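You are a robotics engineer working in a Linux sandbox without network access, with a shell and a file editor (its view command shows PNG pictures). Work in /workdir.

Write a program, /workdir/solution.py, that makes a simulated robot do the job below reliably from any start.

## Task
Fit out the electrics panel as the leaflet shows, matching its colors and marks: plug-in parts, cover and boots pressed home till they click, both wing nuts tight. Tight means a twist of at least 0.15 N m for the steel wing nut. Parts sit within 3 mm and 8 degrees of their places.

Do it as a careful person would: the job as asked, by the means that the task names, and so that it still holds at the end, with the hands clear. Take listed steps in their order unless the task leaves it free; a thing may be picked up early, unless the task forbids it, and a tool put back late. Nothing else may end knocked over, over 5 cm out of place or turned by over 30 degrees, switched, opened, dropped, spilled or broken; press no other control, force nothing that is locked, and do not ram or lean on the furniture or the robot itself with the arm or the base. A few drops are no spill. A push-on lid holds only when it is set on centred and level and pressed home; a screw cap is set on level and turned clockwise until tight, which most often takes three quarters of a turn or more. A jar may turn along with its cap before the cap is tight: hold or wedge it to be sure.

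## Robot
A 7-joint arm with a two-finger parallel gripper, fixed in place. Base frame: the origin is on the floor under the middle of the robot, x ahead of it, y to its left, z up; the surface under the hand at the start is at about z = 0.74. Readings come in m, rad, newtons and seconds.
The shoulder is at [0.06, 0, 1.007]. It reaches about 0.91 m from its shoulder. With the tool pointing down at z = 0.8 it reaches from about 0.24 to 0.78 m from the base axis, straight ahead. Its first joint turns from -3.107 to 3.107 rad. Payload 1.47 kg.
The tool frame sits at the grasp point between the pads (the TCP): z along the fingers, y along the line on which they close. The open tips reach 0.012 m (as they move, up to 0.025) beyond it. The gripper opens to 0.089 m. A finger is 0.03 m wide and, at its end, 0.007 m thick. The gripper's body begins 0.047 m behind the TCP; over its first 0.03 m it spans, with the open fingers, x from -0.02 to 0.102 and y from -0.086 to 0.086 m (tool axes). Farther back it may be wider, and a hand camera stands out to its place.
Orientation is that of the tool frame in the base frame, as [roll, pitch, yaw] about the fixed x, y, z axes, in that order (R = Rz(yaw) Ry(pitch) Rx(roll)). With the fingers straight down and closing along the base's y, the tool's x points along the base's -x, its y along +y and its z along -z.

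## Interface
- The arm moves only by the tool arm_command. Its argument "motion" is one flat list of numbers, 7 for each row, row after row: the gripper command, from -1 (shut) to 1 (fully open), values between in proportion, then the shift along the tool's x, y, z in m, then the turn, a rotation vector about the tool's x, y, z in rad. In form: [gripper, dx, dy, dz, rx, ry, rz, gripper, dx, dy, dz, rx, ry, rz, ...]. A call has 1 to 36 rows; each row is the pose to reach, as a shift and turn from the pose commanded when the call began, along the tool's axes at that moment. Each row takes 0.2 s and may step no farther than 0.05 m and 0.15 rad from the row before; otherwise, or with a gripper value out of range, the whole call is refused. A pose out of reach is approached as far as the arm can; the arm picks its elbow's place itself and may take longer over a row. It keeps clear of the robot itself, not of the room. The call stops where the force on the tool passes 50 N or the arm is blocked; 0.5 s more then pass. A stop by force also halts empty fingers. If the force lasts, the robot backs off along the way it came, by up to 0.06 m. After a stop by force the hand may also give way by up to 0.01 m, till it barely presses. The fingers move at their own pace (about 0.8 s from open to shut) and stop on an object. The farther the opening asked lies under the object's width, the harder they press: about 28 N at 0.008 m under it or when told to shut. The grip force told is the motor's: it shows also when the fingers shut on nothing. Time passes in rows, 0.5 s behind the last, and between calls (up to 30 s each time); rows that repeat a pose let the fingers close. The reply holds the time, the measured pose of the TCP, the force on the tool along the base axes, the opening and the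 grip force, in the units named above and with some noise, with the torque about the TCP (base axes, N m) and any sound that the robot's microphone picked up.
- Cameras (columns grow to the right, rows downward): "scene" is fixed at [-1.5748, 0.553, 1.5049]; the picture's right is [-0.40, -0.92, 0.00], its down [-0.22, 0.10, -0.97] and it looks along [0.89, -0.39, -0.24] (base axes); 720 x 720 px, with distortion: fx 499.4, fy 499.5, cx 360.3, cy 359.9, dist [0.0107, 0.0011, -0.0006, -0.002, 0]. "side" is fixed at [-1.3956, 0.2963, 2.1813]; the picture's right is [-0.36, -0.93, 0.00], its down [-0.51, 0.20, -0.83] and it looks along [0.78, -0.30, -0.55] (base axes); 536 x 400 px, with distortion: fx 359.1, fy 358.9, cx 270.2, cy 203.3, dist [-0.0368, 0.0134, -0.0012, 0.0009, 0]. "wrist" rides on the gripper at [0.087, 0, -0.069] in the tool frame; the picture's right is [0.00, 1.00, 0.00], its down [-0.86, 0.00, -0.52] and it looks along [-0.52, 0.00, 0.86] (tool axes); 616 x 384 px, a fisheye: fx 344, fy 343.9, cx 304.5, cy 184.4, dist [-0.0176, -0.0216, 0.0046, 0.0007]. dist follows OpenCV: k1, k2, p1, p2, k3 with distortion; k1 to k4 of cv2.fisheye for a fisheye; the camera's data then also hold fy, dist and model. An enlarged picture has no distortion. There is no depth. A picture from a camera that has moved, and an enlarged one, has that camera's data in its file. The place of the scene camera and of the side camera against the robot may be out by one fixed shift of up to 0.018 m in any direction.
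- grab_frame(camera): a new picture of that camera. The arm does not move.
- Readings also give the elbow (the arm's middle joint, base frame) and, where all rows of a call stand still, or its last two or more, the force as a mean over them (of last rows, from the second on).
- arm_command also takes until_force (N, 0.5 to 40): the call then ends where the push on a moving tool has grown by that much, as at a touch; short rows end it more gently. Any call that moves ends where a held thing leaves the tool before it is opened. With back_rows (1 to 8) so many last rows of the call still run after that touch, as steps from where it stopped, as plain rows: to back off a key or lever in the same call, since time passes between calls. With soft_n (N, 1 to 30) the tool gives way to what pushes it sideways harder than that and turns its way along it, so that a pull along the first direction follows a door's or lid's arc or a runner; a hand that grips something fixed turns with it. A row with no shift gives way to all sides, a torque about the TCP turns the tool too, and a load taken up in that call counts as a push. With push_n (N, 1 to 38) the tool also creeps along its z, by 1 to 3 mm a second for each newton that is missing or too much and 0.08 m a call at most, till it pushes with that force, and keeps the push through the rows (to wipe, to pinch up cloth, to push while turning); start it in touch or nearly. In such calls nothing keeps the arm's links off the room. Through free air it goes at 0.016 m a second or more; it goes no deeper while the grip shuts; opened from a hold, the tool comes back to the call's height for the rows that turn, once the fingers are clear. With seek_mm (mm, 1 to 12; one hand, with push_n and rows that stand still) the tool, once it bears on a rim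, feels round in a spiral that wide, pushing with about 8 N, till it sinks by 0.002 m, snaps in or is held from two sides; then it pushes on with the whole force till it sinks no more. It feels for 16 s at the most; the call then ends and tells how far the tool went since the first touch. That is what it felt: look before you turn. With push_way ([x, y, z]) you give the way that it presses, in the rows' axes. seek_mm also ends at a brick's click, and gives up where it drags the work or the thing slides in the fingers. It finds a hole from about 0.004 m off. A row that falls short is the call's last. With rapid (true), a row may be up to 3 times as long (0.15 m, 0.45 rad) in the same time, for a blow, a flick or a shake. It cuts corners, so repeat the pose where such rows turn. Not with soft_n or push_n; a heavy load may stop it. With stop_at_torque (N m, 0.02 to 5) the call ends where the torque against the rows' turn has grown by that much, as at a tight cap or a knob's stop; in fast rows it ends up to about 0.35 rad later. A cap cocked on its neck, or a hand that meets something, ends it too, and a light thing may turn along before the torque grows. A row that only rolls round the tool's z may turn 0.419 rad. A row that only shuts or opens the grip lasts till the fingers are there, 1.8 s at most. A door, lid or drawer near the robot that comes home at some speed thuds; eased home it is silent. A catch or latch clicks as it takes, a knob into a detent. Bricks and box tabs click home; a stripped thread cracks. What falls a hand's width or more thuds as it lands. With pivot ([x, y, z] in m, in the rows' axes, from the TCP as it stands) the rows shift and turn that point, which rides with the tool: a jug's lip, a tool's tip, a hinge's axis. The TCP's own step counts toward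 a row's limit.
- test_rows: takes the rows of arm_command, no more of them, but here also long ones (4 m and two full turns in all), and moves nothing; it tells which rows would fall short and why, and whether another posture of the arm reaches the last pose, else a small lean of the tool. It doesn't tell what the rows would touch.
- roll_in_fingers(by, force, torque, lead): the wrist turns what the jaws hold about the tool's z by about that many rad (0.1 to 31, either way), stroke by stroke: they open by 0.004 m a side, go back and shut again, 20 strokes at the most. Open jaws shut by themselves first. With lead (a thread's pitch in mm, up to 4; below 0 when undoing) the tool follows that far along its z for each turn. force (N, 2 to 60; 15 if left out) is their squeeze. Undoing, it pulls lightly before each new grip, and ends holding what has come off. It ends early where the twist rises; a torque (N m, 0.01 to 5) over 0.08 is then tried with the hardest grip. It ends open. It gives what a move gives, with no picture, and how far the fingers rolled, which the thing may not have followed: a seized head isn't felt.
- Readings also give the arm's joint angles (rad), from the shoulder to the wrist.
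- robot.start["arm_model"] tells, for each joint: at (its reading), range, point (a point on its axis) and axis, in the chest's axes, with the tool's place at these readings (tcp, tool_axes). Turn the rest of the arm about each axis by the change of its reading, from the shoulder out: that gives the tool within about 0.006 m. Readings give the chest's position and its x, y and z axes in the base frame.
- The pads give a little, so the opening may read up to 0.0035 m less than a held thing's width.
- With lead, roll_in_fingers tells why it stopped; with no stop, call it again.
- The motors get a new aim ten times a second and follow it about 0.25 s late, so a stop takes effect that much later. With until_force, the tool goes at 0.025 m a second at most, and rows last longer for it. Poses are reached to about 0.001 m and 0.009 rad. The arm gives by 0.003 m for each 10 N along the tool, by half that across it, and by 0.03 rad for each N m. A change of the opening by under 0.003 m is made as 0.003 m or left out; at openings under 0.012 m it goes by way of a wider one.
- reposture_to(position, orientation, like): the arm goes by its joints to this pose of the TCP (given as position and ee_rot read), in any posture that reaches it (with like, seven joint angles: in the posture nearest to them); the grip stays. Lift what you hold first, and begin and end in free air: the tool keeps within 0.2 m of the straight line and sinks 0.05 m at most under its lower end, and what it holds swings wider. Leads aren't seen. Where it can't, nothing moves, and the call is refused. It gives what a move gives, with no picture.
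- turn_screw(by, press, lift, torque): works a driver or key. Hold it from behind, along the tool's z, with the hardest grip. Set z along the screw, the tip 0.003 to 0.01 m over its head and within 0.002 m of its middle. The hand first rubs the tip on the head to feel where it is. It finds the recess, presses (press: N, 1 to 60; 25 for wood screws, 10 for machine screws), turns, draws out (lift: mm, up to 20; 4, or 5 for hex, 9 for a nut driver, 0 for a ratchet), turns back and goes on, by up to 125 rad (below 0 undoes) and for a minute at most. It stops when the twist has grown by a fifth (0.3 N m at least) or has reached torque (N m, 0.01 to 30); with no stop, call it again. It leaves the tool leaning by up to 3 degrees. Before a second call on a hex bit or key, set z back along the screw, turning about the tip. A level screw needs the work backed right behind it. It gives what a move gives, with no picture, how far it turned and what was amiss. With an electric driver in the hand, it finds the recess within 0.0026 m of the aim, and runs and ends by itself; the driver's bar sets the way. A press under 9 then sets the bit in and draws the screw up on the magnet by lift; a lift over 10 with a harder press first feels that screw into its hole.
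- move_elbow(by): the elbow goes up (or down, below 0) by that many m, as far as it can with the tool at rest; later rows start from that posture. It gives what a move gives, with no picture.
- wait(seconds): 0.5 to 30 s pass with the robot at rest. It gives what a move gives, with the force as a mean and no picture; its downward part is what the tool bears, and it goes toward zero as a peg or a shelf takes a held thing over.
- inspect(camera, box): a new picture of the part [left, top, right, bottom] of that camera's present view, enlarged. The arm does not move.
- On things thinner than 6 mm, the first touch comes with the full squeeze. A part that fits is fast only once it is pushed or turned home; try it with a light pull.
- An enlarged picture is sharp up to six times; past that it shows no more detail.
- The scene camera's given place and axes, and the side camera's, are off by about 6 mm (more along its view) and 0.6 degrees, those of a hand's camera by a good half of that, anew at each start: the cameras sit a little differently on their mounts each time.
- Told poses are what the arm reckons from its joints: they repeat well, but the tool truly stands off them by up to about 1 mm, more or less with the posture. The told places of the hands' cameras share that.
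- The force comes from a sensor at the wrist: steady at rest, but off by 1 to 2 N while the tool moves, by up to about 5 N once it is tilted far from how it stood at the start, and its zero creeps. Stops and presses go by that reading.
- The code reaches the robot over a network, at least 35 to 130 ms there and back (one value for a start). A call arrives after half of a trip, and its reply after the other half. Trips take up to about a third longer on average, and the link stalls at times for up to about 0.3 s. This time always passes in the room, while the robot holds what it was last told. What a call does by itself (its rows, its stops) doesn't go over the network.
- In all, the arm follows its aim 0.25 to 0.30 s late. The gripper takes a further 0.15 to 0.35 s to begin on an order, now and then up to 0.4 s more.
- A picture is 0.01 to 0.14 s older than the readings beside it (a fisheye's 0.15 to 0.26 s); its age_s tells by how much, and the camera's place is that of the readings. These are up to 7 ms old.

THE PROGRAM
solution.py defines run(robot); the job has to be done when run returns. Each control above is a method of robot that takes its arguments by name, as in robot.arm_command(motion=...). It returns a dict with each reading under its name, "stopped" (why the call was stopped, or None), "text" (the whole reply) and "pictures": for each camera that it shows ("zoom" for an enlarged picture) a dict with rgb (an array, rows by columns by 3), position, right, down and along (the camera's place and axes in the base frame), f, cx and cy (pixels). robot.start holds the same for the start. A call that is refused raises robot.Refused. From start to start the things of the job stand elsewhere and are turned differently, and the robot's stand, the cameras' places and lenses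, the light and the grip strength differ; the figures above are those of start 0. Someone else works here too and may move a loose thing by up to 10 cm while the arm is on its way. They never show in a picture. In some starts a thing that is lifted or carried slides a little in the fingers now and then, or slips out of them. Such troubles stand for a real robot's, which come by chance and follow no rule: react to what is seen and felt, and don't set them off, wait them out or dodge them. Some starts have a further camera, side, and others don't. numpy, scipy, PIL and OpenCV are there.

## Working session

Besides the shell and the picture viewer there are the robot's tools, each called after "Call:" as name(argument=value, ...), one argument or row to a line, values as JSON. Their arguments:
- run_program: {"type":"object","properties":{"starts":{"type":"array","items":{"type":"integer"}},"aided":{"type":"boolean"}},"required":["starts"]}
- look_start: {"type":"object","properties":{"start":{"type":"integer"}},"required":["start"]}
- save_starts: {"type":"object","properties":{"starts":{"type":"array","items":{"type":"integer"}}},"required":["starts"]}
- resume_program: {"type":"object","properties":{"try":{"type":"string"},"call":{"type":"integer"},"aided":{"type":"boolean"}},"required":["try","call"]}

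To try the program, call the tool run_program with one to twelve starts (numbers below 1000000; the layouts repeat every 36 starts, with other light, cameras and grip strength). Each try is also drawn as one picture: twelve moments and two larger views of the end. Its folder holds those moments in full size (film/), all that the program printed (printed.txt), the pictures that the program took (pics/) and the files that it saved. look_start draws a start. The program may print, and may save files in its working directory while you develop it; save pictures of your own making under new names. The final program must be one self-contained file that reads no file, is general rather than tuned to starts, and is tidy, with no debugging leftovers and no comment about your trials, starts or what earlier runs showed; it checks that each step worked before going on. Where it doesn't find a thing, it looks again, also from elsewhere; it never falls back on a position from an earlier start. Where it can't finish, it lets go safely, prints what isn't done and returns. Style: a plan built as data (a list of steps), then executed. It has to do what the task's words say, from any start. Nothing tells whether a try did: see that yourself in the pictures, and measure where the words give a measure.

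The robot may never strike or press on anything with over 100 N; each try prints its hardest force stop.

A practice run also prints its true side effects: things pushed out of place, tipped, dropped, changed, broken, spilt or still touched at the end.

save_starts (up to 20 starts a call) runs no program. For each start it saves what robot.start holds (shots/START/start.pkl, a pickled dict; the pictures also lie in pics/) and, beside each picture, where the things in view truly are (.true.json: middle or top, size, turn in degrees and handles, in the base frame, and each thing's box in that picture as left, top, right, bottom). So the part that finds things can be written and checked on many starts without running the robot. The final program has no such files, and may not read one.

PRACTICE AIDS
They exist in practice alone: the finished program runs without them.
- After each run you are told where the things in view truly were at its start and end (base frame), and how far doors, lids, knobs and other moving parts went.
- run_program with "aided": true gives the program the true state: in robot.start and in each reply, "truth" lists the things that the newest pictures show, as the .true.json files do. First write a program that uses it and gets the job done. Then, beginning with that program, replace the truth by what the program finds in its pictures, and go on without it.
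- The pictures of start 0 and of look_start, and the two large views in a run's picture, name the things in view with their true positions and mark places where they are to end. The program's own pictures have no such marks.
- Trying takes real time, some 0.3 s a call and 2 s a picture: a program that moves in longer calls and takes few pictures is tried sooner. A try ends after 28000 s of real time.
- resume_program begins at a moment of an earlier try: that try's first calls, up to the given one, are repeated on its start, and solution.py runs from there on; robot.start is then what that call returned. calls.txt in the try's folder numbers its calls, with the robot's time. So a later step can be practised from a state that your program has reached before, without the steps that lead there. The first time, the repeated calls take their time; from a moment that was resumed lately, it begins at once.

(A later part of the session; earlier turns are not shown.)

Call:
run_program(
  starts=[278,279,280,281,282,283,284,285,286],
)

```text
start 278: the program ran to its end; ended at 3642 s after 1920 calls; force stops 1, the hardest at 50 N; side effects: none; picture: runs/059_start278/film.png
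truly, at the start (base frame, m): battery pad middle [0.362, 0.587, 0.758], turned -57.0 degrees; small battery middle [0.242, 0.352, 0.786], turned 46.0 degrees; hold-down bar middle [0.398, 0.532, 0.758], turned -57.0 degrees; steel wing nut middle [0.189, 0.431, 0.746], turned 173.0 degrees; red terminal boot middle [0.407, 0.122, 0.747], turned 153.0 degrees; steel wing nut middle [0.272, 0.733, 0.746], turned 153.0 degrees; black terminal boot middle [0.078, 0.446, 0.747], turned 134.0 degrees; beige fuse middle [0.565, -0.042, 0.743], turned -62.0 degrees; red fuse middle [0.547, 0.214, 0.749], turned -165.0 degrees; white fuse middle [0.473, 0.146, 0.743], turned -135.0 degrees; green fuse middle [0.718, 0.32, 0.743], turned 24.0 degrees; relay middle [0.484, 0.084, 0.754], turned -28.0 degrees; relay middle [0.73, -0.095, 0.754], turned -106.0 degrees; relay middle [0.341, 0.266, 0.754], turned 144.0 degrees; flasher middle [0.775, 0.023, 0.755], turned -155.0 degrees; ignition unit middle [0.634, 0.161, 0.756], turned 58.0 degrees
truly, at the end (base frame, m): battery pad middle [0.43, 0.375, 0.749], turned -45.0 degrees; small battery middle [0.43, 0.377, 0.798], turned -45.0 degrees; hold-down bar middle [0.429, 0.377, 0.84], turned 135.0 degrees; steel wing nut middle [0.505, 0.304, 0.772], turned 48.0 degrees; red terminal boot middle [0.407, 0.122, 0.747], turned 153.0 degrees; steel wing nut middle [0.479, 0.426, 0.853], turned -175.0 degrees; black terminal boot middle [0.078, 0.446, 0.747], turned 134.0 degrees; beige fuse middle [0.502, 0.217, 0.769], turned -46.0 degrees; red fuse middle [0.475, 0.244, 0.769], turned 135.0 degrees; blue fuse middle [0.516, 0.203, 0.769], turned 136.0 degrees; yellow fuse middle [0.489, 0.23, 0.769], turned -45.0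 degrees; white fuse middle [0.529, 0.19, 0.769], turned -45.0 degrees; green fuse middle [0.462, 0.257, 0.769], turned -46.0 degrees; relay middle [0.517, 0.281, 0.773], turned -45.0 degrees; relay middle [0.485, 0.312, 0.773], turned -45.0 degrees; relay middle [0.549, 0.249, 0.773], turned -45.0 degrees
trying again: there is no way to grip the red fuse
trying again: there is no way to grip the red fuse
trying again: there is no way to grip the red fuse
trying again: the flasher is not where it was
trying again: something is in the way of the fingers at the red fuse
trying again: the wing nut is not in the fingers
trying again: the wing nut is nowhere to be seen
trying again: the wing nut is nowhere to be seen
trying again: the wing nut is nowhere to be seen
trying again: the wing nut is nowhere to be seen
trying again: the wing nut is nowhere to be seen
trying again: the wing nut is nowhere to be seen
trying again: the wing nut is nowhere to be seen
giving up: it went wrong 8 times
not done: fit the wing nut, tighten the wing nut, tighten the wing nut, tighten the wing nut, tighten the wing nut, fit the red boot, fit the black boot

start 279: the program ran to its end; ended at 3708 s after 2047 calls; force stops 2, the hardest at 50 N; side effects: none; picture: runs/059_start279/film.png
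truly, at the start (base frame, m): battery pad middle [0.115, 0.689, 0.758], turned -33.0 degrees; small battery middle [0.262, 0.561, 0.786], turned 140.0 degrees; hold-down bar middle [0.17, 0.652, 0.758], turned -33.0 degrees; steel wing nut middle [0.185, 0.434, 0.746], turned 66.0 degrees; red terminal boot middle [0.106, 0.472, 0.747], turned -54.0 degrees; steel wing nut middle [0.274, 0.281, 0.746], turned -42.0 degrees; black terminal boot middle [0.155, 0.466, 0.747], turned 40.0 degrees; beige fuse middle [0.687, -0.043, 0.743], turned -145.0 degrees; red fuse middle [0.601, -0.08, 0.743], turned 48.0 degrees; blue fuse middle [0.365, 0.381, 0.749], turned 99.0 degrees; yellow fuse middle [0.773, 0.063, 0.743], turned -93.0 degrees; white fuse middle [0.451, 0.209, 0.747], turned -135.0 degrees; green fuse middle [0.713, 0.114, 0.743], turned 69.0 degrees; relay middle [0.402, 0.173, 0.754], turned -5.0 degrees; relay middle [0.799, 0.144, 0.754], turned -85.0 degrees; relay middle [0.597, 0.122, 0.754], turned -69.0 degrees
truly, at the end (base frame, m): battery pad middle [0.36, 0.447, 0.749], turned -46.0 degrees; small battery middle [0.238, 0.351, 0.772], turned -135.0 degrees; hold-down bar middle [0.171, 0.652, 0.758], turned -33.0 degrees; steel wing nut middle [0.168, 0.423, 0.746], turned 77.0 degrees; red terminal boot middle [0.106, 0.472, 0.747], turned -54.0 degrees; steel wing nut middle [0.276, 0.278, 0.746], turned -31.0 degrees; black terminal boot middle [0.155, 0.466, 0.747], turned 40.0 degrees; beige fuse middle [0.432, 0.288, 0.769], turned 134.0 degrees; red fuse middle [0.405, 0.314, 0.769], turned 135.0 degrees; blue fuse middle [0.445, 0.274, 0.769], turned 135.0 degrees; yellow fuse middle [0.418, 0.3, 0.769], turned 136.0 degrees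; white fuse middle [0.458, 0.26, 0.769], turned 135.0 degrees; green fuse middle [0.391, 0.327, 0.769], turned 134.0 degrees; relay middle [0.446, 0.351, 0.773], turned -45.0 degrees; relay middle [0.414, 0.383, 0.773], turned -45.0 degrees; relay middle [0.478, 0.32, 0.773], turned -45.0 degrees
trying again: the arm fell short (the held thing left the tool; the commanded pose is now the measured one)
trying again: the white fuse is not in the fingers
trying again: the arm fell short (the held thing left the tool; the commanded pose is now the measured one)
trying again: the battery does not come into the right grip
trying again: the battery does not come into the right grip
trying again: the battery does not come into the right grip
trying again: the battery does not come into the right grip
trying again: the battery does not come into the right grip
trying again: the battery does not come into the right grip
trying again: the battery is nowhere to be seen
giving up: it went wrong 8 times
not done: fit the battery, fit the bar, fit the wing nut, fit the wing nut, tighten the wing nut, tighten the wing nut, tighten the wing nut, tighten the wing nut, fit the red boot, fit the black boot

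start 280: the program ran to its end; ended at 2202 s after 1511 calls; force stops 0; side effects: none; picture: runs/059_start280/film.png
truly, at the start (base frame, m): battery pad middle [0.337, 0.611, 0.758], turned -64.0 degrees; small battery middle [0.098, 0.65, 0.786], turned 68.0 degrees; hold-down bar middle [0.366, 0.552, 0.758], turned -64.0 degrees; steel wing nut middle [0.314, 0.412, 0.746], turned -124.0 degrees; red terminal boot middle [0.494, 0.55, 0.747], turned 55.0 degrees; steel wing nut middle [0.318, 0.329, 0.746], turned 28.0 degrees; black terminal boot middle [0.219, 0.375, 0.747], turned -75.0 degrees; red fuse middle [0.379, 0.456, 0.743], turned 154.0 degrees; yellow fuse middle [0.709, -0.065, 0.743], turned -161.0 degrees; relay middle [0.659, 0.066, 0.754], turned -29.0 degrees; relay middle [0.82, -0.118, 0.754], turned 113.0 degrees; relay middle [0.871, 0.114, 0.754], turned 111.0 degrees; flasher middle [0.731, -0.13, 0.755], turned -12.0 degrees; ignition unit middle [0.735, 0.249, 0.754], turned 13.0 degrees; fuse cover middle [0.813, 0.041, 0.752], turned 109.0 degrees; pad rest middle [0.347, 0.589, 0.747], turned -64.0 degrees
truly, at the end (base frame, m): battery pad middle [0.429, 0.377, 0.749], turned -45.0 degrees; small battery middle [0.43, 0.376, 0.798], turned -44.0 degrees; hold-down bar middle [0.43, 0.377, 0.84], turned 135.0 degrees; steel wing nut middle [0.479, 0.426, 0.851], turned -165.0 degrees; red terminal boot middle [0.471, 0.39, 0.844], turned -138.0 degrees; steel wing nut middle [0.38, 0.327, 0.851], turned 165.0 degrees; black terminal boot middle [0.417, 0.336, 0.844], turned 77.0 degrees; beige fuse middle [0.502, 0.217, 0.769], turned -46.0 degrees; red fuse middle [0.475, 0.244, 0.769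], turned -46.0 degrees; blue fuse middle [0.516, 0.203, 0.769], turned 135.0 degrees; yellow fuse middle [0.489, 0.23, 0.769], turned -44.0 degrees; white fuse middle [0.529, 0.19, 0.769], turned 135.0 degrees; green fuse middle [0.462, 0.257, 0.769], turned -46.0 degrees; relay middle [0.549, 0.249, 0.773], turned -45.0 degrees; relay middle [0.517, 0.281, 0.773], turned -45.0 degrees; relay middle [0.485, 0.313, 0.773], turned -45.0 degrees
trying again: the relay is not where it was
the panel is fitted out

start 281: the program ran to its end; ended at 2345 s after 1592 calls; force stops 0; side effects: none; picture: runs/059_start281/film.png
truly, at the start (base frame, m): battery pad middle [0.458, 0.505, 0.758], turned -105.0 degrees; small battery middle [0.445, 0.318, 0.786], turned 110.0 degrees; hold-down bar middle [0.44, 0.441, 0.758], turned -105.0 degrees; steel wing nut middle [0.344, 0.268, 0.746], turned 11.0 degrees; red terminal boot middle [0.42, 0.579, 0.747], turned 123.0 degrees; steel wing nut middle [0.402, 0.237, 0.746], turned -111.0 degrees; black terminal boot middle [0.604, 0.227, 0.747], turned -132.0 degrees; beige fuse middle [0.52, -0.277, 0.743], turned 77.0 degrees; red fuse middle [0.613, 0.141, 0.743], turned 35.0 degrees; blue fuse middle [0.518, -0.341, 0.743], turned -20.0 degrees; yellow fuse middle [0.366, -0.015, 0.747], turned 180.0 degrees; white fuse middle [0.592, -0.285, 0.743], turned -74.0 degrees; green fuse middle [0.394, -0.317, 0.743], turned 36.0 degrees; relay middle [0.58, -0.06, 0.755], turned -6.0 degrees; relay middle [0.434, -0.257, 0.754], turned -158.0 degrees; relay middle [0.304, -0.055, 0.754], turned -110.0 degrees
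truly, at the end (base frame, m): battery pad middle [0.47, 0.161, 0.749], turned 90.0 degrees; small battery middle [0.47, 0.162, 0.798], turned -90.0 degrees; hold-down bar middle [0.47, 0.163, 0.84], turned 90.0 degrees; steel wing nut middle [0.4, 0.162, 0.851], turned -32.0 degrees; red terminal boot middle [0.508, 0.143, 0.844], turned 169.0 degrees; steel wing nut middle [0.54, 0.162, 0.851], turned -15.0 degrees; black terminal boot middle [0.432, 0.143, 0.844], turned -72.0 degrees; beige fuse middle [0.409, -0.002, 0.769], turned -90.0 degrees; red fuse middle [0.409, 0.036, 0.769], turned 90.0 degrees; blue fuse middle [0.409, -0.021, 0.769], turned -90.0 degrees; yellow fuse middle [0.409, 0.017, 0.769], turned -91.0 degrees; white fuse middle [0.409, -0.04, 0.769], turned 90.0 degrees; green fuse middle [0.409, 0.055, 0.769], turned 89.0 degrees; relay middle [0.464, -0.012, 0.773], turned -90.0 degrees; relay middle [0.464, 0.078, 0.773], turned -90.0 degrees; relay middle [0.464, 0.033, 0.774], turned -90.0 degrees
trying again: the yellow fuse does not go in
trying again: the beige fuse does not go in
trying again: the blue fuse does not go in
the panel is fitted out

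start 282: the program ran to its end; ended at 2284 s after 1514 calls; force stops 2, the hardest at 50 N; side effects: none; picture: runs/059_start282/film.png
truly, at the start (base frame, m): battery pad middle [0.082, 0.5, 0.758], turned -20.0 degrees; small battery middle [0.334, 0.481, 0.786], turned 23.0 degrees; hold-down bar middle [0.144, 0.477, 0.758], turned -20.0 degrees; steel wing nut middle [0.243, 0.399, 0.746], turned -144.0 degrees; red terminal boot middle [0.214, 0.305, 0.747], turned 117.0 degrees; steel wing nut middle [0.348, 0.586, 0.746], turned -42.0 degrees; black terminal boot middle [0.158, 0.387, 0.747], turned -16.0 degrees; beige fuse middle [0.746, -0.123, 0.743], turned 122.0 degrees; red fuse middle [0.482, 0.289, 0.749], turned 16.0 degrees; blue fuse middle [0.352, 0.266, 0.749], turned 40.0 degrees; yellow fuse middle [0.621, 0.036, 0.743], turned -31.0 degrees; white fuse middle [0.808, 0.085, 0.743], turned 118.0 degrees; green fuse middle [0.461, 0.114, 0.744], turned -154.0 degrees; relay middle [0.694, -0.058, 0.754], turned -136.0 degrees; relay middle [0.649, 0.26, 0.754], turned 155.0 degrees; relay middle [0.393, 0.133, 0.754], turned -55.0 degrees
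truly, at the end (base frame, m): battery pad middle [0.394, 0.34, 0.749], turned 135.0 degrees; small battery middle [0.395, 0.34, 0.798], turned -45.0 degrees; hold-down bar middle [0.396, 0.341, 0.84], turned -45.0 degrees; steel wing nut middle [0.345, 0.291, 0.851], turned -19.0 degrees; red terminal boot middle [0.435, 0.354, 0.844], turned 159.0 degrees; steel wing nut middle [0.444, 0.39, 0.851], turned 15.0 degrees; black terminal boot middle [0.382, 0.3, 0.844], turned 136.0 degrees; beige fuse middle [0.467, 0.182, 0.769], turned -46.0 degrees; red fuse middle [0.44, 0.208, 0.769], turned -45.0 degrees; blue fuse middle [0.48, 0.168, 0.769], turned -44.0 degrees; yellow fuse middle [0.453, 0.195, 0.769], turned -46.0 degrees; white fuse middle [0.494, 0.155, 0.769], turned -45.0 degrees; green fuse middle [0.426, 0.221, 0.769], turned -46.0 degrees; relay middle [0.45, 0.277, 0.773], turned -45.0 degrees; relay middle [0.513, 0.214, 0.773], turned -45.0 degrees; relay middle [0.482, 0.245, 0.773], turned -45.0 degrees
trying again: something is in the way of the fingers at the blue fuse
trying again: something is in the way of the fingers at the blue fuse
trying again: the white fuse does not go in
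the panel is fitted out

start 283: the program ran to its end; ended at 1964 s after 1385 calls; force stops 1, the hardest at 50 N; side effects: none; picture: runs/059_start283/film.png
truly, at the start (base frame, m): battery pad middle [0.535, 0.392, 0.758], turned -106.0 degrees; small battery middle [0.32, 0.039, 0.786], turned 20.0 degrees; hold-down bar middle [0.517, 0.329, 0.758], turned -106.0 degrees; steel wing nut middle [0.573, 0.204, 0.746], turned 28.0 degrees; red terminal boot middle [0.429, 0.258, 0.747], turned -98.0 degrees; steel wing nut middle [0.466, 0.495, 0.746], turned -105.0 degrees; black terminal boot middle [0.343, 0.213, 0.747], turned 36.0 degrees; beige fuse middle [0.626, -0.267, 0.743], turned 11.0 degrees; red fuse middle [0.346, -0.185, 0.743], turned 123.0 degrees; blue fuse middle [0.574, -0.045, 0.747], turned 0.0 degrees; yellow fuse middle [0.538, -0.441, 0.743], turned 175.0 degrees; white fuse middle [0.314, -0.063, 0.743], turned 132.0 degrees; green fuse middle [0.406, -0.168, 0.749], turned 138.0 degrees; relay middle [0.291, -0.186, 0.754], turned 48.0 degrees; relay middle [0.617, -0.133, 0.754], turned 114.0 degrees; relay middle [0.405, -0.281, 0.754], turned -156.0 degrees
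truly, at the end (base frame, m): battery pad middle [0.469, 0.062, 0.749], turned 90.0 degrees; small battery middle [0.47, 0.063, 0.798], turned -90.0 degrees; hold-down bar middle [0.47, 0.063, 0.84], turned 90.0 degrees; steel wing nut middle [0.4, 0.062, 0.851], turned -49.0 degrees; red terminal boot middle [0.508, 0.044, 0.844], turned -11.0 degrees; steel wing nut middle [0.54, 0.062, 0.851], turned -30.0 degrees; black terminal boot middle [0.432, 0.044, 0.844], turned 80.0 degrees; beige fuse middle [0.408, -0.102, 0.769], turned -92.0 degrees; red fuse middle [0.408, -0.064, 0.769], turned -91.0 degrees; blue fuse middle [0.408, -0.121, 0.769], turned -91.0 degrees; yellow fuse middle [0.409, -0.083, 0.769], turned -91.0 degrees; white fuse middle [0.408, -0.14, 0.769], turned -90.0 degrees; green fuse middle [0.409, -0.045, 0.769], turned -91.0 degrees; relay middle [0.464, -0.112, 0.773], turned -90.0 degrees; relay middle [0.464, -0.022, 0.774], turned -90.0 degrees; relay middle [0.464, -0.067, 0.773], turned -90.0 degrees
the panel is fitted out

start 284: the program ran to its end; ended at 2020 s after 1454 calls; force stops 0; side effects: none; picture: runs/059_start284/film.png
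truly, at the start (base frame, m): battery pad middle [0.216, 0.478, 0.758], turned -29.0 degrees; small battery middle [0.091, 0.654, 0.786], turned 142.0 degrees; hold-down bar middle [0.274, 0.446, 0.758], turned -29.0 degrees; steel wing nut middle [0.087, 0.423, 0.746], turned -119.0 degrees; red terminal boot middle [0.065, 0.551, 0.747], turned 80.0 degrees; steel wing nut middle [0.213, 0.296, 0.746], turned 38.0 degrees; black terminal boot middle [0.115, 0.482, 0.747], turned 105.0 degrees; yellow fuse middle [0.722, -0.113, 0.743], turned 125.0 degrees; white fuse middle [0.626, 0.32, 0.743], turned 124.0 degrees; green fuse middle [0.531, -0.086, 0.743], turned -100.0 degrees; relay middle [0.55, 0.402, 0.754], turned -16.0 degrees; relay middle [0.697, 0.25, 0.754], turned -115.0 degrees; relay middle [0.363, 0.148, 0.754], turned -140.0 degrees; flasher middle [0.4, 0.09, 0.755], turned 19.0 degrees; ignition unit middle [0.847, 0.002, 0.754], turned 37.0 degrees; fuse cover middle [0.781, 0.221, 0.752], turned -134.0 degrees
truly, at the end (base frame, m): battery pad middle [0.396, 0.341, 0.749], turned 135.0 degrees; small battery middle [0.395, 0.341, 0.798], turned -45.0 degrees; hold-down bar middle [0.394, 0.342, 0.84], turned -45.0 degrees; steel wing nut middle [0.444, 0.39, 0.851], turned 15.0 degrees; red terminal boot middle [0.436, 0.354, 0.844], turned -127.0 degrees; steel wing nut middle [0.345, 0.291, 0.851], turned -22.0 degrees; black terminal boot middle [0.382, 0.3, 0.844], turned -105.0 degrees; beige fuse middle [0.467, 0.182, 0.769], turned -45.0 degrees; red fuse middle [0.44, 0.208, 0.769], turned -45.0 degrees; blue fuse middle [0.48, 0.168, 0.769], turned -46.0 degrees; yellow fuse middle [0.454, 0.195, 0.769], turned 135.0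 degrees; white fuse middle [0.494, 0.155, 0.769], turned -45.0 degrees; green fuse middle [0.426, 0.222, 0.769], turned -46.0 degrees; relay middle [0.482, 0.245, 0.773], turned -45.0 degrees; relay middle [0.45, 0.277, 0.773], turned -45.0 degrees; relay middle [0.513, 0.213, 0.773], turned -45.0 degrees
trying again: the relay does not go in
trying again: the yellow fuse does not go in
trying again: the yellow fuse is not where it was
the panel is fitted out

start 285: the program ran to its end; ended at 2813 s after 1760 calls; force stops 0; side effects: none; picture: runs/059_start285/film.png
truly, at the start (base frame, m): battery pad middle [0.172, 0.717, 0.758], turned -59.0 degrees; small battery middle [0.247, 0.553, 0.786], turned -5.0 degrees; hold-down bar middle [0.207, 0.661, 0.758], turned -59.0 degrees; steel wing nut middle [0.09, 0.512, 0.746], turned 1.0 degrees; red terminal boot middle [0.193, 0.318, 0.747], turned -121.0 degrees; steel wing nut middle [0.3, 0.217, 0.746], turned 49.0 degrees; black terminal boot middle [0.162, 0.427, 0.747], turned 73.0 degrees; red fuse middle [0.315, 0.124, 0.743], turned -50.0 degrees; blue fuse middle [0.562, 0.056, 0.743], turned -103.0 degrees; yellow fuse middle [0.24, 0.25, 0.743], turned -75.0 degrees; white fuse middle [0.361, 0.176, 0.743], turned -17.0 degrees; relay middle [0.532, 0.116, 0.754], turned -166.0 degrees; relay middle [0.641, 0.085, 0.754], turned 92.0 degrees; relay middle [0.59, 0.294, 0.754], turned 160.0 degrees; flasher middle [0.669, 0.33, 0.755], turned 173.0 degrees; ignition unit middle [0.696, 0.156, 0.754], turned 11.0 degrees
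truly, at the end (base frame, m): battery pad middle [0.324, 0.412, 0.749], turned 135.0 degrees; small battery middle [0.324, 0.412, 0.798], turned -45.0 degrees; hold-down bar middle [0.335, 0.403, 0.845], turned -33.0 degrees; steel wing nut middle [0.274, 0.362, 0.851], turned 15.0 degrees; red terminal boot middle [0.366, 0.43, 0.852], turned 143.0 degrees; steel wing nut middle [0.373, 0.461, 0.851], turned 7.0 degrees; black terminal boot middle [0.162, 0.427, 0.747], turned 73.0 degrees; beige fuse middle [0.396, 0.252, 0.769], turned 134.0 degrees; red fuse middle [0.369, 0.279, 0.769], turned 134.0 degrees; blue fuse middle [0.41, 0.239, 0.769], turned 134.0 degrees; yellow fuse middle [0.383, 0.266, 0.769], turned 134.0 degrees; white fuse middle [0.423, 0.225, 0.769], turned 135.0 degrees; green fuse middle [0.356, 0.293, 0.769], turned -46.0 degrees; relay middle [0.411, 0.316, 0.773], turned -45.0 degrees; relay middle [0.443, 0.284, 0.773], turned -45.0 degrees; relay middle [0.379, 0.348, 0.773], turned -45.0 degrees
trying again: the arm fell short (the held thing left the tool; the commanded pose is now the measured one)
trying again: the arm fell short (None)
trying again: the red boot does not stand in its seat
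trying again: the red boot does not stand in its seat
trying again: the red boot does not go in
trying again: the red boot does not go in
trying again: the red boot does not stand in its seat
trying again: the red boot does not go in
trying again: the red boot does not go in
trying again: the red boot does not stand in its seat
giving up: it went wrong 8 times
not done: fit the red boot, fit the black boot

start 286: the program ran to its end; ended at 1944 s after 1342 calls; force stops 0; side effects: none; picture: runs/059_start286/film.png
truly, at the start (base frame, m): battery pad middle [0.169, 0.731, 0.758], turned -57.0 degrees; small battery middle [0.174, 0.475, 0.786], turned 160.0 degrees; hold-down bar middle [0.205, 0.676, 0.758], turned -57.0 degrees; steel wing nut middle [0.179, 0.326, 0.746], turned 7.0 degrees; red terminal boot middle [0.273, 0.529, 0.747], turned 98.0 degrees; steel wing nut middle [0.452, 0.497, 0.746], turned 68.0 degrees; black terminal boot middle [0.001, 0.7, 0.747], turned 160.0 degrees; beige fuse middle [0.473, 0.401, 0.749], turned 78.0 degrees; red fuse middle [0.609, 0.366, 0.743], turned 156.0 degrees; blue fuse middle [0.501, 0.097, 0.743], turned -99.0 degrees; yellow fuse middle [0.655, 0.174, 0.743], turned 171.0 degrees; white fuse middle [0.601, -0.065, 0.743], turned -75.0 degrees; green fuse middle [0.53, 0.162, 0.743], turned -113.0 degrees; relay middle [0.39, 0.142, 0.754], turned -48.0 degrees; relay middle [0.739, 0.362, 0.754], turned 1.0 degrees; relay middle [0.575, 0.098, 0.754], turned 64.0 degrees
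truly, at the end (base frame, m): battery pad middle [0.324, 0.411, 0.749], turned 135.0 degrees; small battery middle [0.324, 0.412, 0.798], turned -45.0 degrees; hold-down bar middle [0.324, 0.412, 0.84], turned 135.0 degrees; steel wing nut middle [0.274, 0.362, 0.851], turned -6.0 degrees; red terminal boot middle [0.364, 0.425, 0.844], turned 161.0 degrees; steel wing nut middle [0.373, 0.461, 0.851], turned 15.0 degrees; black terminal boot middle [0.311, 0.371, 0.844], turned -48.0 degrees; beige fuse middle [0.396, 0.252, 0.769], turned -45.0 degrees; red fuse middle [0.369, 0.279, 0.769], turned -45.0 degrees; blue fuse middle [0.41, 0.239, 0.769], turned -45.0 degrees; yellow fuse middle [0.383, 0.266, 0.769], turned -46.0 degrees; white fuse middle [0.423, 0.225, 0.769], turned 135.0 degrees; green fuse middle [0.356, 0.293, 0.769], turned -45.0 degrees; relay middle [0.443, 0.284, 0.774], turned -44.0 degrees; relay middle [0.379, 0.348, 0.773], turned -45.0 degrees; relay middle [0.411, 0.316, 0.774], turned -45.0 degrees
trying again: the relay is not where it was
the panel is fitted out
```

```bash
cd /workdir; wc -l src/*; ls runs/059_start278 | head; ls runs/059_start278/pics | wc -l
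```

```text
   257 src/10_geom.py
   155 src/20_models.py
   153 src/25_kinds.py
   224 src/30_vision.py
   147 src/35_search.py
   273 src/40_arm.py
   344 src/50_bench.py
   244 src/55_planner.py
   229 src/60_hands.py
    85 src/65_wrench.py
   162 src/70_plan.py
    20 src/80_run.py
  2293 total
calls.txt
film
film.png
pics
printed.txt
solution.py
912
```

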